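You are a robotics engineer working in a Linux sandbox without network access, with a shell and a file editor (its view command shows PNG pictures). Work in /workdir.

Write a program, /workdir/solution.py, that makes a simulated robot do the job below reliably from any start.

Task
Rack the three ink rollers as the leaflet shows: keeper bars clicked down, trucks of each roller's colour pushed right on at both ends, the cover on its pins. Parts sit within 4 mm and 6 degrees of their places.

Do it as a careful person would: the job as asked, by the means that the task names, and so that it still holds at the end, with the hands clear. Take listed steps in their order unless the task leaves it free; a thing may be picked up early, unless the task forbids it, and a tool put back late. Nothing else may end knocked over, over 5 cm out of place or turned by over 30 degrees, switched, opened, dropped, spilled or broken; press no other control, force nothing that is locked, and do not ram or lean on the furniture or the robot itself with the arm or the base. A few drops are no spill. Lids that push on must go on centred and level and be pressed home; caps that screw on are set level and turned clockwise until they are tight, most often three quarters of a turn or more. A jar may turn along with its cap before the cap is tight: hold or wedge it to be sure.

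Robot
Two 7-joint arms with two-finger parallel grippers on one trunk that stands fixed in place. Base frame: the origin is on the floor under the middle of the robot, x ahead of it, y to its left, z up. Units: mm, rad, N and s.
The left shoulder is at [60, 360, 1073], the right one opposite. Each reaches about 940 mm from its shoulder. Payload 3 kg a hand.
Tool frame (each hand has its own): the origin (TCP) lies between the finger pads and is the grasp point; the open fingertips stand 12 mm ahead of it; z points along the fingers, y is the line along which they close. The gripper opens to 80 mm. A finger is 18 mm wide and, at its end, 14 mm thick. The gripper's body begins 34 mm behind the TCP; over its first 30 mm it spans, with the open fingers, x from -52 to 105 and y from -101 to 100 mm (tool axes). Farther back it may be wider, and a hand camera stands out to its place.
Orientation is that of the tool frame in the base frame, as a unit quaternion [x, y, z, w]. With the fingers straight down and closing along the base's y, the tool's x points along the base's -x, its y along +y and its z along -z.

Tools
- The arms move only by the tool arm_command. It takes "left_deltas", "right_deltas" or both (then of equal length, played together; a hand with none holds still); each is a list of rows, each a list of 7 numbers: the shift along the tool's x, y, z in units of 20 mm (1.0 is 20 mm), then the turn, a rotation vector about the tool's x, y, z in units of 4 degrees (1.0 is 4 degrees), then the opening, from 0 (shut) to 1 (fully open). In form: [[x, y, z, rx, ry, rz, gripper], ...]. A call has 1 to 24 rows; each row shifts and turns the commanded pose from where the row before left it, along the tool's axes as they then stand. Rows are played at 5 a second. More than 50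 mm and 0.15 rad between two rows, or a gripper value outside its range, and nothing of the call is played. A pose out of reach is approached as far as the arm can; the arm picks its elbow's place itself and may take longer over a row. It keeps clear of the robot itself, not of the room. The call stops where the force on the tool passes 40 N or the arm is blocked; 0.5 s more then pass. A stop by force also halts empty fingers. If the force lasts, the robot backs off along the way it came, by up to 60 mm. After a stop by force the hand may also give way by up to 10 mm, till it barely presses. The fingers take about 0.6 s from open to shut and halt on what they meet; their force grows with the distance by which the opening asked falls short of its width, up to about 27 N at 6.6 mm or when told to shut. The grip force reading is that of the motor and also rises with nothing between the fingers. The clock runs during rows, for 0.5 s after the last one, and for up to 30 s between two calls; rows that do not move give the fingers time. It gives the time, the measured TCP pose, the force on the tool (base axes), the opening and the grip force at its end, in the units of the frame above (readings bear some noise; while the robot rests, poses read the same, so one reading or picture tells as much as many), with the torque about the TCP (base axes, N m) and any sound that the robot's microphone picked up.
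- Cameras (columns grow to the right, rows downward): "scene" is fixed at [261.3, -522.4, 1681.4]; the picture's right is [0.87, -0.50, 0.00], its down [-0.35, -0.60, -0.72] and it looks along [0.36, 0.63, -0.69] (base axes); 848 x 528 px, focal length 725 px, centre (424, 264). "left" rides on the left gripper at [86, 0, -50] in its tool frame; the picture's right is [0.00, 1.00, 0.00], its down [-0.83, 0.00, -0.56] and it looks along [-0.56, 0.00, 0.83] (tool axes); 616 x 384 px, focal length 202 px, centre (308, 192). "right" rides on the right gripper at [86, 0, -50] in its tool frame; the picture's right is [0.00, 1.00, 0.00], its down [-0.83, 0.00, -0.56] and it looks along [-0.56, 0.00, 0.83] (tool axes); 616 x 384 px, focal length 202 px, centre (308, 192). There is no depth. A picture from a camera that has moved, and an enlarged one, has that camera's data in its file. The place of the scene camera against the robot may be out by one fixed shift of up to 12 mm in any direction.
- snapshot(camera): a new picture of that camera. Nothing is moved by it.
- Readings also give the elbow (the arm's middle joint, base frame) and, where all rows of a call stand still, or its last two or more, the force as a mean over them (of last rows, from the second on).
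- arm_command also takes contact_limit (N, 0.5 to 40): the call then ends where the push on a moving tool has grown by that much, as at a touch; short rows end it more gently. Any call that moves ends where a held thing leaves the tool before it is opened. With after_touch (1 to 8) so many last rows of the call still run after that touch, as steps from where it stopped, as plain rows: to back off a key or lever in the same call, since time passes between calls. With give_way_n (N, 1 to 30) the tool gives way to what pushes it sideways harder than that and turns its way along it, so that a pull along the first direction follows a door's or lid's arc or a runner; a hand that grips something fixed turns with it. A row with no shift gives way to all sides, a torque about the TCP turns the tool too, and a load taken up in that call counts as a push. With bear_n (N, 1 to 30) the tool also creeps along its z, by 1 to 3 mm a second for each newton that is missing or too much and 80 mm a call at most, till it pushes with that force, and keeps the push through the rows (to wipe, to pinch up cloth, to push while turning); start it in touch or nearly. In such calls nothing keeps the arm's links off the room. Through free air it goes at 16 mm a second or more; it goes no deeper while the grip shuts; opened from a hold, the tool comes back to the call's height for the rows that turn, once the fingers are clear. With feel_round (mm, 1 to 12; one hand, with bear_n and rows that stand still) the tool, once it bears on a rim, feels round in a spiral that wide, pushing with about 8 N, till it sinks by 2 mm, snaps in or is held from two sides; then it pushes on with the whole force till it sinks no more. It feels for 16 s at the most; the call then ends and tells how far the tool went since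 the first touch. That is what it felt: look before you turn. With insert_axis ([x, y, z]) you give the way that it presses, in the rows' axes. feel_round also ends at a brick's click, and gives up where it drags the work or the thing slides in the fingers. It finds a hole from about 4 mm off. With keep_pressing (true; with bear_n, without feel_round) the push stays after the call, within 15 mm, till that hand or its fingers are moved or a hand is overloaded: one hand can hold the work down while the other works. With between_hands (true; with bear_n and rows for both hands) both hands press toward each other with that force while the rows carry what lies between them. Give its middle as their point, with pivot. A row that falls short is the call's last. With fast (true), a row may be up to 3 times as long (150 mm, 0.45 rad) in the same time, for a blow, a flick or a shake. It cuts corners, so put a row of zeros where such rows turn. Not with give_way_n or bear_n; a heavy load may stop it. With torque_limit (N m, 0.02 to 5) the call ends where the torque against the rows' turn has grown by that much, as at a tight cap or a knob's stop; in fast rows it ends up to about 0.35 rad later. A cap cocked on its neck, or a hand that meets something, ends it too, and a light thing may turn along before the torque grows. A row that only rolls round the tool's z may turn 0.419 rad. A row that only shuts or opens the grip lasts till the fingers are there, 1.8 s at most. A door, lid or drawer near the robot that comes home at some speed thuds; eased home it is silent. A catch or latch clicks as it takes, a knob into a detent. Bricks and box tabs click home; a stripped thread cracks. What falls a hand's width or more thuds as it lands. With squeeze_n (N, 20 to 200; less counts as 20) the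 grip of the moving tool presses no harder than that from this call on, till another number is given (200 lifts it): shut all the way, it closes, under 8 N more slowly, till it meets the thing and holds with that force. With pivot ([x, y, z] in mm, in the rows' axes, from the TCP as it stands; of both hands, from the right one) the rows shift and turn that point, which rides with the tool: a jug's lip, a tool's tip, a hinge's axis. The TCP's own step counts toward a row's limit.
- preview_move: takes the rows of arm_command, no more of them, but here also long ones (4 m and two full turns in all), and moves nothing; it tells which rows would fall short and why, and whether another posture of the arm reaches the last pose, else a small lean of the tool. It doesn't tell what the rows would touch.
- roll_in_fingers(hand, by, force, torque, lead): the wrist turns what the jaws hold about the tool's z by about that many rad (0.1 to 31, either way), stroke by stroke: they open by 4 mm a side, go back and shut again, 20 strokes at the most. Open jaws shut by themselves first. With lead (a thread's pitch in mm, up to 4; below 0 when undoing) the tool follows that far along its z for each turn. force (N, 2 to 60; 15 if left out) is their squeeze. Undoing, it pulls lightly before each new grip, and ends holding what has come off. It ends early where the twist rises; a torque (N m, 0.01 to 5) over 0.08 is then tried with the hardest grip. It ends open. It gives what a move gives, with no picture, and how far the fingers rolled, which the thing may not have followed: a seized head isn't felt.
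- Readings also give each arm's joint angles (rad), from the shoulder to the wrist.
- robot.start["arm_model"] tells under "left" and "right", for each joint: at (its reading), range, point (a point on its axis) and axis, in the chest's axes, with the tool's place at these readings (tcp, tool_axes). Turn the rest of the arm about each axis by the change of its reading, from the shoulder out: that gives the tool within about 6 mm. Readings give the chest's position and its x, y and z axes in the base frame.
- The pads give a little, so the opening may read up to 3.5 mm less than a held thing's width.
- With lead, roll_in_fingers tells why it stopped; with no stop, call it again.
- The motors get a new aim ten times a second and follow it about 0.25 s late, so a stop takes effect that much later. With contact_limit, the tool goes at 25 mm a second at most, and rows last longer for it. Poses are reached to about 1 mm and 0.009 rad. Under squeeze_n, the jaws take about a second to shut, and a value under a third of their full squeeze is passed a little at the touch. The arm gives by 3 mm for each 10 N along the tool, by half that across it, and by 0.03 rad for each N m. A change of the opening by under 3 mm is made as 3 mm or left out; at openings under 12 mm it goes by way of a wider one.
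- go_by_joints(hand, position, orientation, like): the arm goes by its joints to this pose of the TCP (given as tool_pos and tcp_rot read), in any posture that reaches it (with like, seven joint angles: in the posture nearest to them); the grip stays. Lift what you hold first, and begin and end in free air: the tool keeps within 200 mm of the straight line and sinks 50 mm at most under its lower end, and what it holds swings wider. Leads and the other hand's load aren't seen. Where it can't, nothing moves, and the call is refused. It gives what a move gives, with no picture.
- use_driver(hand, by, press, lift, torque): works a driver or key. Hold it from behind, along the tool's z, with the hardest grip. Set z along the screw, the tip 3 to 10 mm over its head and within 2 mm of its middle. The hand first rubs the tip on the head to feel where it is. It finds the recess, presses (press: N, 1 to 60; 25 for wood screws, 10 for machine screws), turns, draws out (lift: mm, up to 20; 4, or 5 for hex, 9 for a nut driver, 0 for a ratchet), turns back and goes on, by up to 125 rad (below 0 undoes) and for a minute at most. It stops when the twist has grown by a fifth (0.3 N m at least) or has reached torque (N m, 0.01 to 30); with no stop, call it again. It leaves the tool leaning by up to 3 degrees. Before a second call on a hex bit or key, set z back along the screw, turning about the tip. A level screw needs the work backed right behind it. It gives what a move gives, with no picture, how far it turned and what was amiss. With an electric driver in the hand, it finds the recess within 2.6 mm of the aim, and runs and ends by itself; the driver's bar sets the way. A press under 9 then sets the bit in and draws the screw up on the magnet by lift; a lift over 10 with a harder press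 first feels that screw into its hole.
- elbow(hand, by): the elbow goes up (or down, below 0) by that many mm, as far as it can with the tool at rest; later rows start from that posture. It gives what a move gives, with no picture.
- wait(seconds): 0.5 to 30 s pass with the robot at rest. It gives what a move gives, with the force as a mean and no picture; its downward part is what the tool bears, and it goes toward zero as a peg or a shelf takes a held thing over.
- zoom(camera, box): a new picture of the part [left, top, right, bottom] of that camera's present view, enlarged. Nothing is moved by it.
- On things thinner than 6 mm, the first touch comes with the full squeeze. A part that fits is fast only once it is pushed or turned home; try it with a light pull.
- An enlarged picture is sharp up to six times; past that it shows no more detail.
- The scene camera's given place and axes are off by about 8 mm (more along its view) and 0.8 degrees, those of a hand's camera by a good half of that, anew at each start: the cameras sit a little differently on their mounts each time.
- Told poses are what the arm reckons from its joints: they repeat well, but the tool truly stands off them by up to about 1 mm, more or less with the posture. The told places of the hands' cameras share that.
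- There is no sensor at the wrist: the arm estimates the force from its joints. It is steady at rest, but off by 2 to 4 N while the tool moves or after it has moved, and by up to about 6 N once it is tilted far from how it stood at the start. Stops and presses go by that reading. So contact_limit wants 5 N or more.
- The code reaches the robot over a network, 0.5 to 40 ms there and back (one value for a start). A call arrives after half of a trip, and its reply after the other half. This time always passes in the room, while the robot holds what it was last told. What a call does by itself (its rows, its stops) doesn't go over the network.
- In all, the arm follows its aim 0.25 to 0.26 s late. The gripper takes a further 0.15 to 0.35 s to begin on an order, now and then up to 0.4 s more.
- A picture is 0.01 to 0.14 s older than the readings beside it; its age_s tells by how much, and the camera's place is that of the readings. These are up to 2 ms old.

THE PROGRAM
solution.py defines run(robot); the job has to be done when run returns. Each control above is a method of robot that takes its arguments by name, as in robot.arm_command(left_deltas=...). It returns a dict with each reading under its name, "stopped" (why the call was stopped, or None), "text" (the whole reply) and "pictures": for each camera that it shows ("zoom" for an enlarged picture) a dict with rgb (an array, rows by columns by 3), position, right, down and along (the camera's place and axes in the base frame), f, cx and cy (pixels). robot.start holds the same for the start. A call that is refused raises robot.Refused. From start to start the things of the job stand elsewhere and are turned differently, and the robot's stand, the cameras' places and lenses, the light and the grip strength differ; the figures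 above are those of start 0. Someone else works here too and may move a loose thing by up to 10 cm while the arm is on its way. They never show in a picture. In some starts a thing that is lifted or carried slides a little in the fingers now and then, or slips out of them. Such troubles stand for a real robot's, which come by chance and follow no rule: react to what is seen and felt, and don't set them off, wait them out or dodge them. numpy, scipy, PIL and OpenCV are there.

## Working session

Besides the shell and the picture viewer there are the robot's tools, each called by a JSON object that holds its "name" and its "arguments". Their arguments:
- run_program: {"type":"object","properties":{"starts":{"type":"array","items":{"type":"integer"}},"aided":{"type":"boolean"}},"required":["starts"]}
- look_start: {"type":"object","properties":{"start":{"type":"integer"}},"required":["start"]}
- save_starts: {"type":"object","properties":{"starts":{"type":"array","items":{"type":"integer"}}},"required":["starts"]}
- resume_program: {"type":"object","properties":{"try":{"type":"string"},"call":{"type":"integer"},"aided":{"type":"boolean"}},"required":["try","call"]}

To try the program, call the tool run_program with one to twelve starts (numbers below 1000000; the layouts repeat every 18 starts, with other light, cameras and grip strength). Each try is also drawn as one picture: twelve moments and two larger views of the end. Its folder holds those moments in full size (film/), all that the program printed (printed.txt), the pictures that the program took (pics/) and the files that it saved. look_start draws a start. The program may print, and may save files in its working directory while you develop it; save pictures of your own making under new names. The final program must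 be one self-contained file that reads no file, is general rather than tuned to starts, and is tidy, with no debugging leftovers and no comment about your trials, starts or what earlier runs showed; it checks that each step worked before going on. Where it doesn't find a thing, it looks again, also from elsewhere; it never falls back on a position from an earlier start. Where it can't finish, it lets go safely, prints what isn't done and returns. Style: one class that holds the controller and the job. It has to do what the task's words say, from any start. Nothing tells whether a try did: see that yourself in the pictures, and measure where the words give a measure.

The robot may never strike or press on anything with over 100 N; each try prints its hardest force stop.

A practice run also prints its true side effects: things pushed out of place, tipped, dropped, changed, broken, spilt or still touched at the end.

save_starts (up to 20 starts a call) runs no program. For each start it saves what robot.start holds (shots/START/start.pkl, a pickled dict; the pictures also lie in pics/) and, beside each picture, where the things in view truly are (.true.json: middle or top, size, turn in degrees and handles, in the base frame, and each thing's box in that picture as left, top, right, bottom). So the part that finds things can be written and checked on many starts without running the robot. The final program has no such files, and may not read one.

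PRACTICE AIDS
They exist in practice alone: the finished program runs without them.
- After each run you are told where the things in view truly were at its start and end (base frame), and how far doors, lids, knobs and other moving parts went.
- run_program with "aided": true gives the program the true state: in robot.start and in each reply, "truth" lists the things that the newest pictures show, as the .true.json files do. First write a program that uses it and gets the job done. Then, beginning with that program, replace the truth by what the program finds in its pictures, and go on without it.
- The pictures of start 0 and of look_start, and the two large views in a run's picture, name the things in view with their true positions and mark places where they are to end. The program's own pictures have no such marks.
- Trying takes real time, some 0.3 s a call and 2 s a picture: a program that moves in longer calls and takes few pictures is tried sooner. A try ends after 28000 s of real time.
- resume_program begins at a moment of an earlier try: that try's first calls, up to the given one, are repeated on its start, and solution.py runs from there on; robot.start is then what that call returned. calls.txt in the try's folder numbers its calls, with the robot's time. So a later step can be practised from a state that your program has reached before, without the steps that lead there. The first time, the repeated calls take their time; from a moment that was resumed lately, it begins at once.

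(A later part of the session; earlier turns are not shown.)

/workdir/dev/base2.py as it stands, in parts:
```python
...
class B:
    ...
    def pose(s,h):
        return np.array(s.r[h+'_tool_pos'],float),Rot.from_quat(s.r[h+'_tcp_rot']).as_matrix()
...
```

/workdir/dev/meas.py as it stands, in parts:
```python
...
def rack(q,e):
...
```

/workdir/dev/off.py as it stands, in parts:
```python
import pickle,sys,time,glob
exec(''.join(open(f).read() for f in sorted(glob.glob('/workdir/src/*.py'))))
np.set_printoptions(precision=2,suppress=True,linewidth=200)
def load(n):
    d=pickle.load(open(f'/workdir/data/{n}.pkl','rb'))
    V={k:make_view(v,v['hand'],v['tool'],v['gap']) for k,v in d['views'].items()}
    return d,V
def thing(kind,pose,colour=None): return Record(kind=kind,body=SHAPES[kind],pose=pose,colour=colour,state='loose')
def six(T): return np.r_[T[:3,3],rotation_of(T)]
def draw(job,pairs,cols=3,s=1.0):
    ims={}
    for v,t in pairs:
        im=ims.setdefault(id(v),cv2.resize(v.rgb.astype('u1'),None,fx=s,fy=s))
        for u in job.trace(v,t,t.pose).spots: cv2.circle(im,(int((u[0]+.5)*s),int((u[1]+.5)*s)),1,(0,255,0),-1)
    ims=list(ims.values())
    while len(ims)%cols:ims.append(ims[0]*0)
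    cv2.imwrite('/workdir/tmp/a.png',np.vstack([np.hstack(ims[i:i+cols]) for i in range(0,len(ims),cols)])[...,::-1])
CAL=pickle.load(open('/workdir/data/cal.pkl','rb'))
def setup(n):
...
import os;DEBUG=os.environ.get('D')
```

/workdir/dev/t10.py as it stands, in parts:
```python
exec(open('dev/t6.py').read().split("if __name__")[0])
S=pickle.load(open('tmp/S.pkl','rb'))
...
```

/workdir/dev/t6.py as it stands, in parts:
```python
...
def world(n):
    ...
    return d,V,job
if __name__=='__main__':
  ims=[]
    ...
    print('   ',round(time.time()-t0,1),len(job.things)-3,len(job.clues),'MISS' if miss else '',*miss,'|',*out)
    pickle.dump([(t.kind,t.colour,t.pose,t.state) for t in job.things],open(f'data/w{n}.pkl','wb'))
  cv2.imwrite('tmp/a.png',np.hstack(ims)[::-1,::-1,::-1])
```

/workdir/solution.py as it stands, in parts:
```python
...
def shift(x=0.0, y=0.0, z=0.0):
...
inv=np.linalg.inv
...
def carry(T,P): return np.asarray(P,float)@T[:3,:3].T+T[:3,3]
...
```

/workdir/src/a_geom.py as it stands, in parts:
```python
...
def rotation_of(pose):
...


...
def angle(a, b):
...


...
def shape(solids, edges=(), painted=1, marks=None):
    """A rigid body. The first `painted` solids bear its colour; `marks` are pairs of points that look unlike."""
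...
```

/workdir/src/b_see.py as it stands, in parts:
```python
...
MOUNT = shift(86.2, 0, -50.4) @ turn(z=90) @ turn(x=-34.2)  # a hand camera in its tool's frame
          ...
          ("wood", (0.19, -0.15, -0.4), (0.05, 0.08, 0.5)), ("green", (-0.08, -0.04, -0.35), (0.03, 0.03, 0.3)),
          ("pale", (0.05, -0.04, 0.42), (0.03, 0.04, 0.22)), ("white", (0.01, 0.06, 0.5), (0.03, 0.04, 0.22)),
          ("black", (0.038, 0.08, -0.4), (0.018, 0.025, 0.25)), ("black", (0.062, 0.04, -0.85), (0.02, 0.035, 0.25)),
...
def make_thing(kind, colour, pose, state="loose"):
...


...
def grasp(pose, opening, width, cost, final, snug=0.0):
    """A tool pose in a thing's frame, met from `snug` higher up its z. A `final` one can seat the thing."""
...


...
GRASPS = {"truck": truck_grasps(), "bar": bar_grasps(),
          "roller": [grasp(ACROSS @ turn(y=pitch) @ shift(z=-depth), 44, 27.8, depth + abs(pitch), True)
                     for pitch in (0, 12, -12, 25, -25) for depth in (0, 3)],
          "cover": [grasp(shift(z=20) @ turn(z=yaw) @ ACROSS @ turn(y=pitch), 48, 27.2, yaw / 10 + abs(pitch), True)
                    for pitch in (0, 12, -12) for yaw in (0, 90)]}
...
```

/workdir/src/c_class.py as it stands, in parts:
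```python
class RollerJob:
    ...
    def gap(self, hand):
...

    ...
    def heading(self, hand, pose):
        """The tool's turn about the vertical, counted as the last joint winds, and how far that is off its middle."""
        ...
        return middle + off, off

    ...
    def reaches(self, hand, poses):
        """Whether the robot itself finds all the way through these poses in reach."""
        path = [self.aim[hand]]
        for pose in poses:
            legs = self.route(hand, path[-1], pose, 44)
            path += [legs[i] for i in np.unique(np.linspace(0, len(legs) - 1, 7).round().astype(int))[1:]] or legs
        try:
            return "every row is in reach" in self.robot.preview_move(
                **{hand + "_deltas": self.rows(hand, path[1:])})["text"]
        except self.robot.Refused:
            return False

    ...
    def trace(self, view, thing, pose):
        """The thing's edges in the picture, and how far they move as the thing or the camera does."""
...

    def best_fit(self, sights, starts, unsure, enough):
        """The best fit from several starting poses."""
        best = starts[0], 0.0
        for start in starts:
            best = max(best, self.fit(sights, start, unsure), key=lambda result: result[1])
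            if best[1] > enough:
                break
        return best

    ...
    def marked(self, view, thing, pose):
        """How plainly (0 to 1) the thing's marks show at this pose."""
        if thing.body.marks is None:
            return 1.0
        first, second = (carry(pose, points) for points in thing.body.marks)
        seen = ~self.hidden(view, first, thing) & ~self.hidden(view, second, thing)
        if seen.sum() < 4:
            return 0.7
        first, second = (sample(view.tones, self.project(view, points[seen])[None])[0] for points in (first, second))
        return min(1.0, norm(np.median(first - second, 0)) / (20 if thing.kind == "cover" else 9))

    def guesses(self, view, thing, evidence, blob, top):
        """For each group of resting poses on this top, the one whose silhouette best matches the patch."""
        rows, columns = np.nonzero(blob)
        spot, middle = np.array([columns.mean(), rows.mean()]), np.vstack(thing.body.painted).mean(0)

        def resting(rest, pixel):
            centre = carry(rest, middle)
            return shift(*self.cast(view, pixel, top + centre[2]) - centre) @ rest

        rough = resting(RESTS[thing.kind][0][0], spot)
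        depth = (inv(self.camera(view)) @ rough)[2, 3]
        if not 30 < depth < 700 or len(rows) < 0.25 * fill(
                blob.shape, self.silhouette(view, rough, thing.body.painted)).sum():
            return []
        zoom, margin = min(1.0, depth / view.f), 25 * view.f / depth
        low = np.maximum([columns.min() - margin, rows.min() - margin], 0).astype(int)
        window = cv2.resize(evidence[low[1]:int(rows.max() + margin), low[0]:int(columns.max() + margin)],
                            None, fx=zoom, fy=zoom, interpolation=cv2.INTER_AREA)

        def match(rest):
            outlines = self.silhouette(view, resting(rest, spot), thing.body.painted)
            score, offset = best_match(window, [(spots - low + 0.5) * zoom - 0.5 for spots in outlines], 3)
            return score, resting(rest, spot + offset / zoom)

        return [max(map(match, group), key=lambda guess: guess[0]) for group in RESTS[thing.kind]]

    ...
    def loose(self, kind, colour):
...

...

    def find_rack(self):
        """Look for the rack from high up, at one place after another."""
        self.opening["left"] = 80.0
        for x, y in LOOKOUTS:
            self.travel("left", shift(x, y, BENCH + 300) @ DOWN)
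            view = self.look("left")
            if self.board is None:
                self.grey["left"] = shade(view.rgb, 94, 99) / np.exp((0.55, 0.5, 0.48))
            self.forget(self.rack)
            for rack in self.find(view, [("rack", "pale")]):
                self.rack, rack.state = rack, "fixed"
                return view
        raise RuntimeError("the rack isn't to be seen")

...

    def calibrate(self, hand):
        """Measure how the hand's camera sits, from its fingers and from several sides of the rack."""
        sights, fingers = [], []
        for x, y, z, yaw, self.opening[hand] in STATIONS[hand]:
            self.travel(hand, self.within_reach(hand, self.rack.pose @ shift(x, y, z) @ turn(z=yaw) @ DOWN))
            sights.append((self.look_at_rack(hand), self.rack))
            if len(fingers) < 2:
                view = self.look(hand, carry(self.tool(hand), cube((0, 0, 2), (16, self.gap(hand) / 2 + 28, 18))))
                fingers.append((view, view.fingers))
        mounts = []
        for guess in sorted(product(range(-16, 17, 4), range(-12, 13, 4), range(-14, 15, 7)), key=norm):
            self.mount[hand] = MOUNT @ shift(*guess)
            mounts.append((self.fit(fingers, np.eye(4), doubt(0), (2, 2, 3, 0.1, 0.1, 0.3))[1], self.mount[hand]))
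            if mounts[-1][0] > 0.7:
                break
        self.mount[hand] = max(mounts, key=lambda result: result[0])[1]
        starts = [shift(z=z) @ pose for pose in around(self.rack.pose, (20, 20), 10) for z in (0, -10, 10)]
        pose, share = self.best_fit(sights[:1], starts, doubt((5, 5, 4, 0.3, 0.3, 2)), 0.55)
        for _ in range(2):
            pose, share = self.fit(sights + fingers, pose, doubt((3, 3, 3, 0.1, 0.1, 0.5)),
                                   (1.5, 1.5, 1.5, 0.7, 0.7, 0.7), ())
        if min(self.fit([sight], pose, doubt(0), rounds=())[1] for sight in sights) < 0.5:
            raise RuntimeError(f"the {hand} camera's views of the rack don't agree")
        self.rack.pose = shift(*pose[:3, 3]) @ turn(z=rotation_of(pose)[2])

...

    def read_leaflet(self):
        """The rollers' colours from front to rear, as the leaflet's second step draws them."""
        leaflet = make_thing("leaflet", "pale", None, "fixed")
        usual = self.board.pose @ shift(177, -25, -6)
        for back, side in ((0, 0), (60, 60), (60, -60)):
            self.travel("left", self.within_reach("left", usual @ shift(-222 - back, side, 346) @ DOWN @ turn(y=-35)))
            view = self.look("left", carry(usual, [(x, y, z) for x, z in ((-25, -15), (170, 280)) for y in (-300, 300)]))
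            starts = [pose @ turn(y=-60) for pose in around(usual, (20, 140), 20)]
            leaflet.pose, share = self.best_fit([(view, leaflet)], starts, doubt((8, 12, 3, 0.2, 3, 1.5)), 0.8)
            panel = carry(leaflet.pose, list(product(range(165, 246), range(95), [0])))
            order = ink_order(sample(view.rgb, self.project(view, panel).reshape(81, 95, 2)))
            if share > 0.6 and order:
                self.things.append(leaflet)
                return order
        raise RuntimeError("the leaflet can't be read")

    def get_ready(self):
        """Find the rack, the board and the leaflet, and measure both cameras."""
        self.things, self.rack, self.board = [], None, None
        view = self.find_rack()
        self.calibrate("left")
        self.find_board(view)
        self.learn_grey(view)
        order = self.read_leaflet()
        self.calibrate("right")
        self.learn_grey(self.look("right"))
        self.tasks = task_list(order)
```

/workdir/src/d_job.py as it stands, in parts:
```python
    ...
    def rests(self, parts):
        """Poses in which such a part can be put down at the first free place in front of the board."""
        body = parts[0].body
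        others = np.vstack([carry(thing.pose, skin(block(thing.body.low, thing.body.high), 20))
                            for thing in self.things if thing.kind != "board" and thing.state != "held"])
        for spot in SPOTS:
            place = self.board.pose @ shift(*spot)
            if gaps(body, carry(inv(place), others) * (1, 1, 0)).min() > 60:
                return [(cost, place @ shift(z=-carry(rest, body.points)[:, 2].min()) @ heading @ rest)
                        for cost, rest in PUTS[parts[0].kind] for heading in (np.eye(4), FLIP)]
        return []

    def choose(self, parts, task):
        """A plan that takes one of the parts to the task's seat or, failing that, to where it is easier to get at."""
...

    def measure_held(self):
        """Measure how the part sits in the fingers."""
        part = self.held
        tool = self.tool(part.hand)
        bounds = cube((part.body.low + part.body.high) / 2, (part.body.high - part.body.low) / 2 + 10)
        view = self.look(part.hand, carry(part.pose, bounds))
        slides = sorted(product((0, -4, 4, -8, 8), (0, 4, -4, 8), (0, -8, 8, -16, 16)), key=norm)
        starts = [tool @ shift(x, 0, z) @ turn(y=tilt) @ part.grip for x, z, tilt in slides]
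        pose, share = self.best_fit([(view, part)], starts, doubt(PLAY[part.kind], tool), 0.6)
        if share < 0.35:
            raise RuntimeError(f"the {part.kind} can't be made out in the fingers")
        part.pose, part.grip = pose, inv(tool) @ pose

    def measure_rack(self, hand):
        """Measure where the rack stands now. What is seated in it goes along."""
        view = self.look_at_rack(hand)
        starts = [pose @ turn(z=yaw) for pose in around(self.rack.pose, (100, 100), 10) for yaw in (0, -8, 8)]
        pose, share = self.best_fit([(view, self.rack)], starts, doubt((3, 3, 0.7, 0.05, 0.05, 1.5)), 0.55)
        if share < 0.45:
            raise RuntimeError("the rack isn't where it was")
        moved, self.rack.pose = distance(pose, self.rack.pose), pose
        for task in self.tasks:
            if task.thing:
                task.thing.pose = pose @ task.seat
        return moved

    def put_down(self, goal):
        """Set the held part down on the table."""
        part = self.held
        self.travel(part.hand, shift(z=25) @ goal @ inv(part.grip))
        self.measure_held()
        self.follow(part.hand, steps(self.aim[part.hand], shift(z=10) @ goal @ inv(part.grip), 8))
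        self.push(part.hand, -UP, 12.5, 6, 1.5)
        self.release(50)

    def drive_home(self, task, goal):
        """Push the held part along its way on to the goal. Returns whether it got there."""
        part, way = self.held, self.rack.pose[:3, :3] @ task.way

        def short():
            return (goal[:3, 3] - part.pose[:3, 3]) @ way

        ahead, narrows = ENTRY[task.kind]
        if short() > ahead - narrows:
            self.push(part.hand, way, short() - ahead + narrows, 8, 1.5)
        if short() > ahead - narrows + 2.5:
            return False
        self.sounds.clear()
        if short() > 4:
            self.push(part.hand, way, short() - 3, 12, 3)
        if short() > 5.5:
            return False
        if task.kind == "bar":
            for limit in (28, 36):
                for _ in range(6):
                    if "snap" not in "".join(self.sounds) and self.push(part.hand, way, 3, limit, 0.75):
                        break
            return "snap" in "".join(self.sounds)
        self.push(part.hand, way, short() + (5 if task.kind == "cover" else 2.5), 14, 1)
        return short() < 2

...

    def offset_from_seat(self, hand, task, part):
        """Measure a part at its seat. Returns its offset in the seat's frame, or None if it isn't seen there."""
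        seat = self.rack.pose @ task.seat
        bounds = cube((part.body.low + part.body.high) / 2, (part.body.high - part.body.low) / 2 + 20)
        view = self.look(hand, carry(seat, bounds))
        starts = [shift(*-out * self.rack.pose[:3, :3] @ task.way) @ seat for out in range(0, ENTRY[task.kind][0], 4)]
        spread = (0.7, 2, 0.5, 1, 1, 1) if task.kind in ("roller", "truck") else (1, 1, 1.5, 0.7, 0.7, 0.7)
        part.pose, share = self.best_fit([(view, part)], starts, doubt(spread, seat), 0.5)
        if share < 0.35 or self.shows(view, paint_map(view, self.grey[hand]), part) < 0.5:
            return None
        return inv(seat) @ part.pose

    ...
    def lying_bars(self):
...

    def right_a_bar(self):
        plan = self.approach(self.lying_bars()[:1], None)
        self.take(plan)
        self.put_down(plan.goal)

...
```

View /workdir/tmp/a.png

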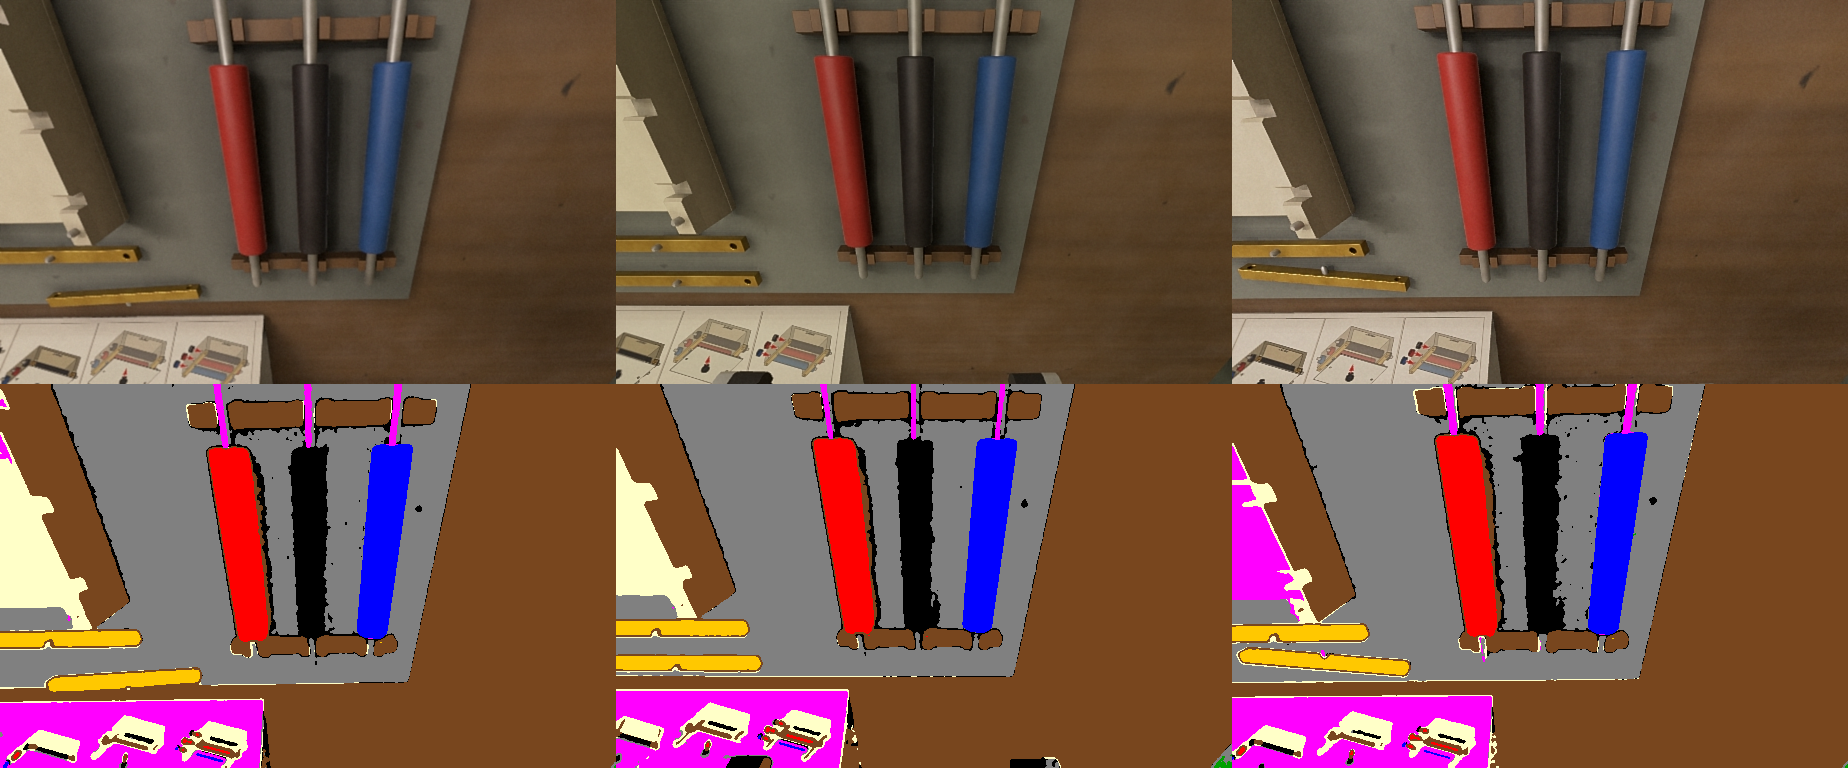

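```bash
cd /workdir; python3 - <<'E'
b=open('src/b_see.py').read()
b=b.replace('("white", (0.01','("pale", (0.01')
open('src/b_see.py','w').write(b)
c=open('src/c_class.py').read()
i=c.index('        return min(1.0, norm(np.median(first'); j=c.index('    def guesses')
c=c[:i]+'''        usual = np.median(first - second, 0)
        return min(1.0, np.mean((first - second) @ usual > 5 * norm(usual)) / 0.8)

'''+c[j:]
open('src/c_class.py','w').write(c)
E
cat > dev/hooks.py <<'E'


# ======== dev hooks
import time as _t
np.set_printoptions(precision=1, suppress=True, linewidth=200)
_J = RollerJob
_LOG = open("log.txt", "w")
def _p(self, *a):
    print(f"[{self.reading.get('time_s', 0):.0f}s cpu{_t.process_time():.0f}]", *a, file=_LOG, flush=True)
def _six(T): return np.r_[T[:3, 3], rotation_of(T)]
_N = [0]
def _draw(self, view, things, tag):
    im = view.rgb.astype('u1').copy()
    for t in things:
        for u in self.trace(view, t, t.pose).spots: cv2.circle(im, (int(u[0] + .5), int(u[1] + .5)), 1, (0, 255, 0), -1)
    _N[0] += 1
    cv2.putText(im, f"{_N[0]} {tag}", (4, 16), 0, .55, (255, 255, 0), 2)
    cv2.imwrite(f"o{_N[0]:03d}_{tag}.jpg", im[..., ::-1])
    return _N[0]
def _truth(self, t):
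    tr = getattr(self, 'truth', None) or []
    c = carry(t.pose, [0, 0, {'cover': 14, 'bar': 10.5, 'rack': 37.5}.get(t.kind, 0)])
    cand = [c - x['centre'] for x in tr if x['name'].endswith(t.kind) and (t.kind in ('bar', 'cover', 'rack') or t.colour in x['name'])]
    return f"err{min(cand, key=norm)}" if cand else ""
def _wrap(name, after=None, before=None):
    f = getattr(_J, name)
    def g(self, *a, **k):
        if before: before(self, *a)
        try: r = f(self, *a, **k)
        except RuntimeError as e:
            if not getattr(e, 'shown', 0):
                e.shown = 1; _p(self, 'RAISE', name, e)
                if name in ('measure_held', 'measure_rack'): _draw(self, self.last, [self.held or self.rack, self.rack], 'fail')
            raise
        if after: after(self, r, *a)
        return r
    setattr(_J, name, g)
def _look(self, r, *a):
    self.last = r
_wrap('look', _look)
def _bf(self, r, *a): self.share = r[1]
_wrap('best_fit', _bf)
_init = _J.__init__
def _init2(self, robot):
    job = self
    class R:
        start = robot.start; Refused = robot.Refused
        def __getattr__(s, n):
            def call(**k):
                r = getattr(robot, n)(**k)
                if r.get('truth'): job.truth = r['truth']
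                if r.get('stopped') or r.get('heard'): _p(job, '   !', r.get('stopped'), r.get('heard'))
                if n == 'preview_move' and 'every row is' not in r['text']: _p(job, '   preview', r['text'][:300])
                return r
            return call
    _init(self, R())
_J.__init__ = _init2
_wrap('find_rack', lambda s, r: _p(s, 'rack', _six(s.rack.pose), _truth(s, s.rack)))
_wrap('calibrate', lambda s, r, h: _p(s, 'cal', h, _six(inv(MOUNT) @ s.mount[h]), _six(s.rack.pose), _truth(s, s.rack)))
_wrap('read_leaflet', lambda s, r: _p(s, 'leaflet', r, s.share))
def _rf(s, r, v):
    n = _draw(s, v, [t for t in s.things if t.state == 'loose'], 'see')
    _p(s, 'see', n, *[f"{t.colour} {t.kind} {carry(inv(s.rack.pose), t.pose[:3, 3])} {_truth(s, t)};" for t in r])
_wrap('refresh', _rf)
def _ch(s, r, *a):
    tl = [p @ r.grasp.pose for p in (r.start, r.goal)]
    _p(s, 'plan', r.part.colour, r.part.kind, r.hand, 'final' if r.final else 'stage', f"cost {r.cost:.1f} g{[g is r.grasp for g in GRASPS[r.part.kind]].index(True)}",
       *[f"{t[:3, 3]} yaw {s.heading(r.hand, t)[0]:.0f} tilt {angle(-UP, t[:3, 2]):.0f}" for t in tl])
_wrap('choose', _ch)
_wrap('pinch', lambda s, r, h, *a: _p(s, 'pinched', s.gap(h)))
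_wrap('measure_held', lambda s, r: _p(s, 'held', _draw(s, s.last, [s.held], 'held'), f"{s.share:.2f}", _six(s.held.grip @ s.held.grasp.pose), _truth(s, s.held)))
_wrap('measure_rack', lambda s, r, h: _p(s, 'rack', _draw(s, s.last, [s.rack], 'rack'), f"{s.share:.2f} moved {r:.1f}", _truth(s, s.rack)))
_wrap('drive_home', lambda s, r, t, g: _p(s, 'drive', t.name, r, s.held.pose[:3, 3] - g[:3, 3], s.reading[s.held.hand + '_force']))
_wrap('offset_from_seat', lambda s, r, h, t, p: _p(s, 'offset', _draw(s, s.last, [p], 'seat'), f"{s.share:.2f}", None if r is None else _six(r), _truth(s, p)))
_wrap('put_down', lambda s, r, g: _p(s, 'put down'))
_wrap('lose', before=lambda s, t: _p(s, 'lose', t.colour, t.kind, t.pose[:3, 3]))
for _n in ('advance', 'right_a_bar', 'get_ready', 'recover', 'finish'): _wrap(_n)
_wrap('run', lambda s, r: print(f"time {s.reading['time_s']:.0f} cpu {_t.process_time():.0f}"))
E
cat > mk.sh <<'E'
#!/bin/bash
cd /workdir; cat src/*.py > solution.py
[ "$1" = dev ] && cat dev/hooks.py >> solution.py
python3 -c "import ast;ast.parse(open('solution.py').read())"; wc -l solution.py
E
chmod +x mk.sh; ./mk.sh dev; python3 dev/t6.py 28 19 21 25 2>&1 | grep -v "^[0-9]"
cat > dev/t11.py <<'E'
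exec(open('dev/t6.py').read().split("if __name__")[0])
for n in map(int,sys.argv[1:] or range(18,36)):
    d,V,job=world(n); job.things=[job.rack,job.board]+[make_thing(*w) for w in pickle.load(open(f'data/w{n}.pkl','rb'))[2:]]
    out=[];t0=time.time()
    def do(parts,task):
        try: r=job.choose(parts,task)
        except RuntimeError as e: out.append('FAIL '+str(e)); return None
        tl=[p@r.grasp.pose for p in(r.start,r.goal)]
        if r.cost>6 or '-v' in os.environ.get('V',''): out.append(f"{r.part.colour} {r.part.kind} {r.hand[0]} {'F' if r.final else 'S'} c{r.cost:.0f} g{[g is r.grasp for g in GRASPS[r.part.kind]].index(True)} t{angle(-UP,tl[0][:3,2]):.0f}/{angle(-UP,tl[1][:3,2]):.0f};")
        r.part.pose=r.goal
        if r.part.kind=='bar' and r.goal[2,2]>.7 and not r.final: r.part.pose=shift(*r.goal[:2,3],740)
        if r.final: r.part.state='seated'; task.thing=r.part
        return r
    for _ in range(6):
        if job.lying_bars(): do(job.lying_bars()[:1],None)
    for task in job.tasks:
        for _ in range(3):
            if not task.thing and job.loose(task.kind,task.colour): do(job.loose(task.kind,task.colour),task)
    print(n,round(time.time()-t0,1),'UNDONE' if not all(t.thing for t in job.tasks) else '',*out)
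E
python3 dev/t11.py
```

```text
1408 solution.py
[ WARN:0@22.833] global loadsave.cpp:1063 imwrite_ Unsupported depth image for selected encoder is fallbacked to CV_8U.
    6.2 12 0 MISS black roller truck | black cover e215.7 z[ 0. -0.  1.] [ 141.6  -126.99   10.74]
    4.6 12 0  |
    6.5 12 0  | brass bar e2.4 z[-0.99 -0.11 -0.01] [137.82  32.51   6.85]
    4.7 12 0  | brass bar e0.7 z[-0.96  0.28 -0.  ] [177.97  81.43   6.68]
18 1.4 UNDONE brass bar l S c92 g11 t0/0; brass bar l S c33 g8 t10/45; black truck l F c17 g3 t11/8; red truck l F c28 g5 t21/16; blue truck r S c7 g1 t0/0; blue truck l F c7 g1 t0/0; black truck r F c24 g5 t16/16; red truck r F c18 g3 t11/8; FAIL there is no clear way to take the truck
19 1.7  brass bar l F c7 g0 t0/0; black truck r S c11 g1 t2/0; black truck l F c7 g1 t0/0; red truck l F c15 g1 t8/0; blue truck l F c15 g3 t10/8; black truck r S c16 g0 t3/0; black truck r F c7 g1 t0/0; red truck r F c12 g3 t7/8; blue truck r F c10 g1 t1/0;
20 1.1  brass bar l F c11 g0 t0/0; black truck l F c16 g3 t10/8; red truck l F c27 g5 t20/16; blue truck l F c17 g1 t2/0; black truck r F c25 g5 t17/16; red truck r S c17 g0 t16/0; red truck r F c7 g1 t0/0; blue truck r F c15 g3 t9/11;
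21 2.0 UNDONE brass bar l S c88 g10 t0/0; brass bar l S c33 g8 t10/45; black truck r F c16 g1 t3/16; red truck l F c21 g3 t14/8; blue truck r S c7 g1 t1/0; blue truck l F c7 g1 t0/0; FAIL there is no clear way to take the truck red truck r F c9 g1 t1/0; blue truck l S c14 g0 t16/0; blue truck r F c7 g1 t0/0;
22 1.5  brass bar l S c86 g11 t0/0; brass bar l S c33 g8 t10/45; black truck l F c22 g5 t19/16; red truck l F c15 g1 t9/0; blue truck l F c19 g3 t11/8; black truck r F c13 g1 t8/0; red truck r F c10 g1 t0/0; blue truck l S c9 g2 t1/0; blue truck r F c8 g1 t0/0;
23 1.5  brass bar l F c7 g0 t0/0; black truck r F c17 g1 t1/16; red truck l F c23 g3 t12/8; blue truck l F c18 g5 t16/16; black truck l S c17 g3 t11/8; black truck r F c7 g1 t0/0; red truck r F c11 g1 t1/0; blue truck r F c9 g3 t1/8;
24 1.4 UNDONE brass bar l F c7 g0 t0/0; black truck l F c10 g3 t10/8; red truck l F c7 g1 t0/0; blue truck l F c19 g3 t13/8; FAIL there is no clear way to take the truck red truck r F c11 g1 t1/0; blue truck r F c9 g1 t0/0;
25 1.5  brass bar l S c33 g8 t10/45; black truck r S c23 g0 t16/0; black truck l F c7 g1 t0/0; red truck l F c16 g3 t9/8; blue truck r S c6 g1 t0/0; blue truck l F c7 g1 t0/0; black truck r F c25 g5 t17/16; red truck r F c17 g3 t10/8; blue truck l S c20 g0 t25/0; blue truck r F c14 g3 t8/11;
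26 1.5  black truck r F c17 g1 t0/16; red truck l F c21 g3 t13/8; blue truck l F c7 g1 t0/0; black truck r F c10 g1 t2/0; red truck r F c9 g1 t0/0; blue truck l S c15 g0 t8/0; blue truck r F c7 g1 t0/0;
27 1.2  black roller l F c6 g1 t1/0; brass bar l F c7 g0 t0/0; black truck l F c10 g1 t1/0; red truck l F c20 g3 t13/8; blue truck l F c16 g3 t9/8; black truck r F c10 g3 t6/8; red truck r F c11 g1 t0/0; blue truck r F c9 g1 t0/0;
28 1.4 UNDONE brass bar l F c7 g0 t0/0; black truck r F c18 g1 t1/16; red truck l F c21 g3 t12/8; blue truck r S c7 g1 t0/0; blue truck l F c7 g1 t0/0; red truck r F c9 g1 t1/0; blue truck r S c14 g0 t8/0; blue truck r F c7 g1 t0/0;
29 1.4  brass bar l S c91 g19 t0/0; brass bar l S c33 g8 t10/45; brass bar l F c7 g0 t0/0; black truck l F c11 g1 t1/0; red truck l F c7 g1 t0/0; blue truck l F c13 g3 t10/8; black truck r F c10 g1 t1/0; red truck r F c10 g1 t1/0; blue truck r F c9 g1 t0/0;
30 1.3  brass bar l F c7 g0 t0/0; black truck r F c13 g1 t1/16; red truck l F c19 g3 t13/8; blue truck l F c34 g7 t26/24; black truck r F c11 g1 t1/0; red truck r F c9 g1 t1/0; blue truck r F c11 g3 t10/8;
31 1.5  brass bar l S c88 g10 t0/0; brass bar l S c30 g8 t10/45; black truck l F c16 g1 t8/0; red truck l F c20 g3 t13/8; blue truck l F c20 g3 t12/8; black truck r F c12 g3 t11/8; red truck r F c11 g1 t0/0; blue truck r F c9 g1 t0/0;
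32 1.1  brass bar l F c7 g0 t0/0; black truck r F c14 g1 t1/16; red truck l F c20 g3 t13/8; blue truck l F c11 g1 t2/0; black truck r F c11 g1 t1/0; red truck r F c11 g1 t0/0; blue truck r F c9 g1 t1/0;
33 1.2  brass bar l F c6 g0 t0/0; black truck l F c17 g3 t11/8; red truck l F c21 g3 t13/8; blue truck l F c14 g3 t9/8; black truck r F c10 g1 t1/0; red truck r F c11 g1 t1/0; blue truck r F c9 g1 t0/0;
34 1.5  brass bar l S c86 g19 t0/0; brass bar l S c33 g8 t10/45; brass bar l F c12 g0 t0/0; black truck l F c19 g1 t8/0; red truck l F c27 g5 t20/16; blue truck l F c18 g3 t10/8; black truck r F c24 g5 t16/16; red truck r S c16 g0 t16/0; red truck r F c7 g1 t0/0; blue truck r F c15 g3 t7/11;
35 1.3 UNDONE brass bar l S c86 g11 t0/0; brass bar l S c33 g8 t10/45; brass bar l S c97 g9 t10/10; FAIL there is no clear way to take the bar black truck r F c14 g1 t0/16; red truck l F c20 g3 t14/8; blue truck l F c14 g1 t1/0; black truck r F c8 g1 t0/0; red truck r F c11 g1 t0/0; blue truck r F c8 g1 t0/0;
```

{"name": "run_program", "arguments": {"starts": [19], "aided": true}}

```text
start 19: the program ran to its end; ended at 468 s after 384 calls; force stops 0; side effects: none; picture: runs/015_start19/film.png
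truly, at the start (base frame, mm): black ink roller middle [647.0, 484.0, 773.0], turned 0.0 degrees; black roller truck middle [726.0, 33.0, 766.0], turned 26.0 degrees; black roller truck middle [774.0, -65.0, 766.0], turned -90.0 degrees; red ink roller middle [647.0, 424.0, 773.0], turned 0.0 degrees; red roller truck middle [721.0, -65.0, 766.0], turned -90.0 degrees; red roller truck middle [774.0, -115.0, 766.0], turned -90.0 degrees; blue ink roller middle [647.0, 544.0, 773.0], turned 0.0 degrees; blue roller truck middle [721.0, -115.0, 766.0], turned -90.0 degrees; blue roller truck middle [775.0, 30.0, 766.0], turned 31.0 degrees; dust cover middle [592.0, -70.0, 774.0], turned -90.0 degrees; keeper bar middle [732.0, 210.0, 762.0], turned 0.0 degrees; keeper bar middle [777.0, 210.0, 762.0], turned 0.0 degrees; roller rack middle [602.0, 210.0, 789.0], turned -90.0 degrees
truly, at the end (base frame, mm): black ink roller middle [546.0, 211.0, 808.0], turned -90.0 degrees; black roller truck middle [726.0, 33.0, 766.0], turned 26.0 degrees; black roller truck middle [774.0, -65.0, 766.0], turned -90.0 degrees; red ink roller middle [602.0, 211.0, 808.0], turned -90.0 degrees; red roller truck middle [721.0, -65.0, 766.0], turned -90.0 degrees; red roller truck middle [774.0, -115.0, 766.0], turned -90.0 degrees; blue ink roller middle [657.0, 210.0, 808.0], turned 90.0 degrees; blue roller truck middle [721.0, -115.0, 766.0], turned -90.0 degrees; blue roller truck middle [775.0, 30.0, 766.0], turned 31.0 degrees; dust cover middle [592.0, -70.0, 774.0], turned -90.0 degrees; keeper bar middle [602.0, 294.0, 829.0], turned -90.0 degrees; keeper bar middle [602.0, 127.0, 829.0], turned -90.0 degrees; roller rack middle [602.0, 210.0, 789.0], turned -90.0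 degrees
Trying again: the roller isn't where it was.
Trying again: the roller isn't where it was.
Trying again: the bar isn't where it was.
Trying again: the bar isn't where it was.
Trying again: no way to take the truck held up.
Trying again: no way to take the truck held up.
Trying again: no way to take the truck held up.
Trying again: no way to take the truck held up.
Trying again: no way to take the truck held up.
Trying again: no way to take the truck held up.
Trying again: no way to take the truck held up.
Trying again: no way to take the truck held up.
Trying again: no way to take the truck held up.
Trying again: no way to take the truck held up.
Trying again: no way to take the truck held up.
Trying again: no way to take the truck held up.
Not done: the left black truck, the left red truck, the left blue truck, the right black truck, the right red truck, the right blue truck, the cover.
time 468 cpu 132
```

```bash
cd /workdir/runs/015_start19; head -90 log.txt | cut -c1-330
```

```text
[6s cpu1] rack [598.7 212.3 749.5  -0.2   0.1  -0.3] err[-3.2  2.4 -2. ]
[17s cpu2] cal left [-3.6  3.3 -0.9 -0.  -0.  -0.1] [601.7 209.2 752.1   0.    0.   -0.1] err[-0.3 -0.8  0.6]
[25s cpu2] leaflet ['black', 'red', 'blue'] 1.0
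[36s cpu2] cal right [-0.6 -0.7  4.6 -0.4  0.3 -0. ] [601.5 210.6 752.1   0.    0.    0.1] err[-0.5  0.6  0.6]
[41s cpu5] see 1 black cover [ -10.4 -279.8    9.7] err[-0.3  0.8  1.8]; black truck [ 124.4 -176.7   12.7] err[ 0.3  1.2 -1.2]; black truck [ 171.5 -275.3   13.2] err[-0.4  0.7 -0.7]; red truck [ 118.8 -275.    13.4] err[-0.1  0.9 -0.5]; red truck [ 172.1 -325.1   13.2] err[ 0.3  0.9 -0.7]; blue truck [ 173.3 -179.8   13. ] err
[50s cpu6] see 2 brass bar [130.6  -2.4  -0.9] err[ 0.1 -1.4 -0.4]; brass bar [175.8  -2.7  -1.2] err[ 0.3 -1.7 -0.6];
[54s cpu7] see 3 black roller [ 46.1 272.4  17.9] err[ 0.  -0.9 -3. ]; red roller [ 45.7 212.6  20. ] err[-0.3 -0.6 -0.9]; blue roller [ 45.9 332.4  19.6] err[-0.3 -0.9 -1.3];
[54s cpu7] plan black roller left final cost 3.1 g0 [647.  483.1 770. ] yaw -0 tilt 0 [545.5 210.5 808.1] yaw -90 tilt 0
[58s cpu8] see 4 black roller [ 46.1 272.7  17.5] err[ 0.  -0.6 -3.4];
[58s cpu8] plan black roller left final cost 3.4 g0 [647.  483.4 769.6] yaw -0 tilt 1 [545.5 210.5 808.1] yaw -90 tilt 0
[66s cpu8] pinched 27.4
[72s cpu8] rack 5 0.79 moved 1.4 err[-0.6 -0.7  0.2]
[72s cpu8] held 6 0.70 [-1.2 -0.1 -0.9  0.   3.   0.1] err[-0.4 -1.  -2. ]
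[83s cpu8] drive the black roller True [ 0.2  0.7 -1. ] [-1.0, -0.8, 1.9]
[86s cpu9] offset 7 0.70 [ 0.5 -0.5 -1.  -0.5  0.   0.2] err[-0.1 -2.1 -1.3]
[88s cpu9] plan red roller left final cost 4.4 g0 [646.7 423.4 772.1] yaw -0 tilt 0 [601.4 209.3 807.7] yaw -90 tilt 8
[92s cpu10] see 8 red roller [ 75.  213.8  18. ] err[29.8 -1.  -3.4]; red truck [-15.9 220.9  14. ] err[-135.1  495.3   -0.3]; red truck [-15.1 207.5  13.9] err[-134.3  481.9   -0.4];
[92s cpu10] lose red roller [646.7 423.4 772.1]
[92s cpu10] RAISE advance the roller isn't where it was
[94s cpu10] plan red roller left final cost 2.5 g0 [676.8 423.  769.6] yaw -0 tilt 0 [601.4 209.3 807.7] yaw -90 tilt 8
[96s cpu10] see 9 red roller [ 57.  214.3  21.7] err[11.8 -0.5  0.3];
[96s cpu10] plan red roller left final cost 2.4 g0 [658.8 423.5 773.3] yaw 0 tilt 1 [601.4 209.3 807.7] yaw -90 tilt 8
[108s cpu10] pinched 27.4
[114s cpu11] rack 10 0.81 moved 0.3 err[-0.3 -0.7  0.3]
[114s cpu11] held 11 0.84 [11.2  0.   0.7 -0.  -1.8  0.1] err[ 0.3 -1.5  0.6]
[125s cpu11] drive the red roller True [0.6 0.8 0.6] [-4.0, 1.5, 8.6]
[129s cpu11] offset 12 0.64 [-0.2  0.9 -0.5 -0.8  0.   0.1] err[-0.5 -0.8 -0.7]
[131s cpu11] plan blue roller left final cost 4.8 g0 [646.7 543.1 771.7] yaw -180 tilt 0 [657.7 209.3 807.8] yaw -90 tilt 8
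[135s cpu11] lose red truck [585.9 430.3 765.7]
[135s cpu11] lose red truck [586.7 416.9 765.6]
[135s cpu12] see 13 blue roller [ 21.5 334.5  20.6] err[-23.7  -0.2  -0.7]; blue truck [112.8 333.7  14.5] err[-60.5 513.    0.2];
[135s cpu12] lose blue roller [646.7 543.1 771.7]
[135s cpu12] RAISE advance the roller isn't where it was
[138s cpu12] plan blue roller left final cost 2.4 g0 [623.3 543.8 772.3] yaw -180 tilt 0 [657.7 209.3 807.8] yaw -90 tilt 8
[139s cpu13] see 14 blue roller [ 39.7 334.7  19.5] err[-5.6 -0.1 -1.8];
[139s cpu13] plan blue roller left final cost 2.6 g0 [641.4 543.9 771.2] yaw -180 tilt 1 [657.7 209.3 807.8] yaw -90 tilt 8
[148s cpu13] pinched 27.4
[156s cpu13] rack 15 0.79 moved 0.2 err[-0.3 -0.7  0.5]
[156s cpu13] held 16 0.70 [ 5.7 -0.2 -1.8 -0.  -2.9  0.6] err[-0.1 -0.9 -0. ]
[166s cpu13] drive the blue roller True [-0.1 -0.3  0.2] [-1.7, -1.9, 4.0]
[170s cpu13] offset 17 0.75 [-0.3 -0.2 -0.2 -0.3 -0.  -0.1] err[ 0.5 -0.8 -0.2]
[171s cpu13] plan brass bar left final cost 2.1 g0 [732.  208.6 775.1] yaw -180 tilt 0 [601.7 292.8 841.9] yaw 90 tilt 0
[176s cpu14] see 18 brass bar [133.9  33.5  -0.1] err[-0.4 -5.1  0.3];
[176s cpu14] lose brass bar [732.1 208.6 751.1]
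[176s cpu14] RAISE advance the bar isn't where it was
[178s cpu15] plan brass bar left final cost 0.5 g0 [735.7 243.  775.8] yaw -180 tilt 0 [601.7 292.8 841.9] yaw 90 tilt 0
[180s cpu16] see 19 brass bar [138.4  70.9   0.1] err[ 0.  -0.7  0.4];
[180s cpu16] lose brass bar [735.6 242.9 751.8]
[180s cpu16] RAISE advance the bar isn't where it was
[183s cpu16] plan brass bar left final cost 5.6 g3 [740.9 280.3 776.8] yaw -180 tilt 6 [601.7 292.  842.8] yaw 90 tilt 6
[184s cpu17] see 20 brass bar [138.3  70.9   0.1] err[-0.  -0.7  0.4];
[184s cpu17] plan brass bar left final cost 5.2 g3 [740.8 280.3 776.7] yaw -180 tilt 6 [601.7 292.  842.8] yaw 90 tilt 6
[197s cpu17] pinched 5.0
[212s cpu17] rack 21 0.85 moved 0.3 err[-0.3 -0.7  0.2]
[212s cpu17] held 22 0.79 [ 0.4  0.1  0.6  0.1 -1.  -0.1] err[-0.4  0.1 -0.8]
[224s cpu17]    ! None snap
[226s cpu17] drive the left keeper bar True [0.  0.2 0.1] [-5.9, 2.1, 12.5]
[230s cpu18] offset 23 0.80 [-0.2 -0.  -0.3  0.  -0.2 -0.1] err[-0.2 -1.3 -1.2]
[232s cpu18] plan brass bar left final cost 7.6 g0 [777.3 208.3 774.9] yaw 0 tilt 0 [601.7 125.9 841.8] yaw -90 tilt 0
[236s cpu19] see 24 brass bar [175.5   0.2  -0.4] err[ 0.1 -0.5 -0.3];
[236s cpu19] plan brass bar left final cost 5.2 g2 [777.8 209.5 776.1] yaw 0 tilt 6 [601.7 125.1 842.6] yaw -90 tilt 6
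[245s cpu19] pinched 5.0
[252s cpu19] rack 25 0.84 moved 0.5 err[-0.6 -1.   0.1]
[252s cpu19] held 26 0.90 [ 0.8 -0.   0.4  0.1 -1.  -0.1] err[-0.5 -1.5  0. ]
[263s cpu19]    ! None snap
[264s cpu19] drive the right keeper bar True [0.5 0.1 0.2] [-4.0, 3.6, 19.5]
[268s cpu19] offset 27 0.90 [ 0.1  0.3  0.  -0.2  0.  -0. ] err[-0.2 -1.6 -0.8]
[270s cpu19] plan black truck right final cost 28.9 g1 [773.5 -68.9 769.9] yaw 89 tilt 2 [543.5 311.3 811.6] yaw -90 tilt 25
[278s cpu21] see 28 black truck [ 172.7 -273.7   13.7] err[ 0.2  0.3 -0.5];
[278s cpu22] plan black truck right final cost 23.8 g1 [774.2 -69.5 769.9] yaw 90 tilt 0 [543.5 311.3 811.6] yaw -90 tilt 25
[278s cpu22]    preview right hand would fall short: row 11 (row 11: joint 7 at its end (1 is at the shoulder); short by 65.0 mm and 0.157 rad; another posture of the arm reaches the last pose)
[278s cpu22] plan black truck right final cost 43.8 g1 [774.2 -69.5 769.9] yaw 90 tilt 0 [543.5 311.3 811.6] yaw -90 tilt 25
[282s cpu24] see 29 black truck [ 172.8 -273.3   14. ] err[ 0.3  0.7 -0.2];
[282s cpu24] plan black truck right final cost 43.3 g1 [774.3 -69.2 770.2] yaw 90 tilt 0 [543.5 311.3 811.6] yaw -90 tilt 25
[282s cpu24]    preview right hand would fall short: row 11 (row 11: joint 7 at its end (1 is at the shoulder); short by 65.0 mm and 0.157 rad; another posture of the arm reaches the last pose)
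[282s cpu24] plan black truck right final cost 63.3 g1 [774.3 -69.2 770.2] yaw 90 tilt 0 [543.5 311.3 811.6] yaw -90 tilt 25
[285s cpu26] see 30 black truck [ 172.9 -273.4   13.9] err[ 0.4  0.6 -0.3];
[285s cpu26] plan black truck right final cost 63.3 g1 [774.4 -69.2 770.2] yaw 90 tilt 0 [543.5 311.3 811.6] yaw -90 tilt 25
[285s cpu26]    preview right hand would fall short: row 11 (row 11: joint 7 at its end (1 is at the shoulder); short by 65.0 mm and 0.157 rad; another posture of the arm reaches the last pose)
[285s cpu26] plan black truck right final cost 83.3 g1 [774.4 -69.2 770.2] yaw 90 tilt 0 [543.5 311.3 811.6] yaw -90 tilt 25
[288s cpu28] see 31 black truck [ 172.9 -273.4   14. ] err[ 0.4  0.6 -0.3];
[288s cpu29] plan black truck right final cost 83.3 g1 [774.4 -69.2 770.2] yaw 90 tilt 0 [543.5 311.3 811.6] yaw -90 tilt 25
[288s cpu29]    preview right hand would fall short: row 11 (row 11: joint 7 at its end (1 is at the shoulder); short by 65.0 mm and 0.157 rad; another posture of the arm reaches the last pose)
[288s cpu29] plan black truck right final cost 103.3 g1 [774.4 -69.2 770.2] yaw 90 tilt 0 [543.5 311.3 811.6] yaw -90 tilt 25
[288s cpu29] RAISE advance no way to take the truck held up
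[292s cpu29] plan black truck right final cost 103.5 g1 [774.4 -69.2 770.2] yaw 90 tilt 0 [543.5 311.3 811.6] yaw -90 tilt 25
[294s cpu31] see 32 black truck [ 173.  -273.7   13.9] err[ 0.4  0.3 -0.3];
[294s cpu31] plan black truck right final cost 103.2 g1 [774.5 -69.5 770.2] yaw 90 tilt 0 [543.5 311.3 811.6] yaw -90 tilt 25
[294s cpu31]    preview right hand would fall short: row 11 (row 11: joint 2, 7 at its end (1 is at the shoulder); short by 60.0 mm and 0.14 rad; another posture of the arm reaches the last pose)
[294s cpu31] plan black truck right final cost 123.2 g1 [774.5 -69.5 770.2] yaw 90 tilt 0 [543.5 311.3 811.6] yaw -90 tilt 25
```

```bash
cd /workdir; cat > dev/mo.py <<'E'
import sys,glob,cv2,numpy as np
d=sorted(glob.glob('/workdir/runs/'+sys.argv[1]+'*'))[-1]
ims=[cv2.imread(glob.glob(f'{d}/o{int(n):03d}_*')[0]) for n in sys.argv[2:]]
ims=[np.pad(i[:384,:616],((0,max(0,384-i.shape[0])),(0,max(0,616-i.shape[1])),(0,0))) for i in ims]
c=min(3,len(ims))
while len(ims)%c: ims.append(ims[0]*0)
cv2.imwrite('/workdir/tmp/a.png',np.vstack([np.hstack(ims[i:i+c]) for i in range(0,len(ims),c)]))
E
python3 dev/mo.py 015 4 5 6 7 8 9 13 22 28
```

```text
(no output)
```

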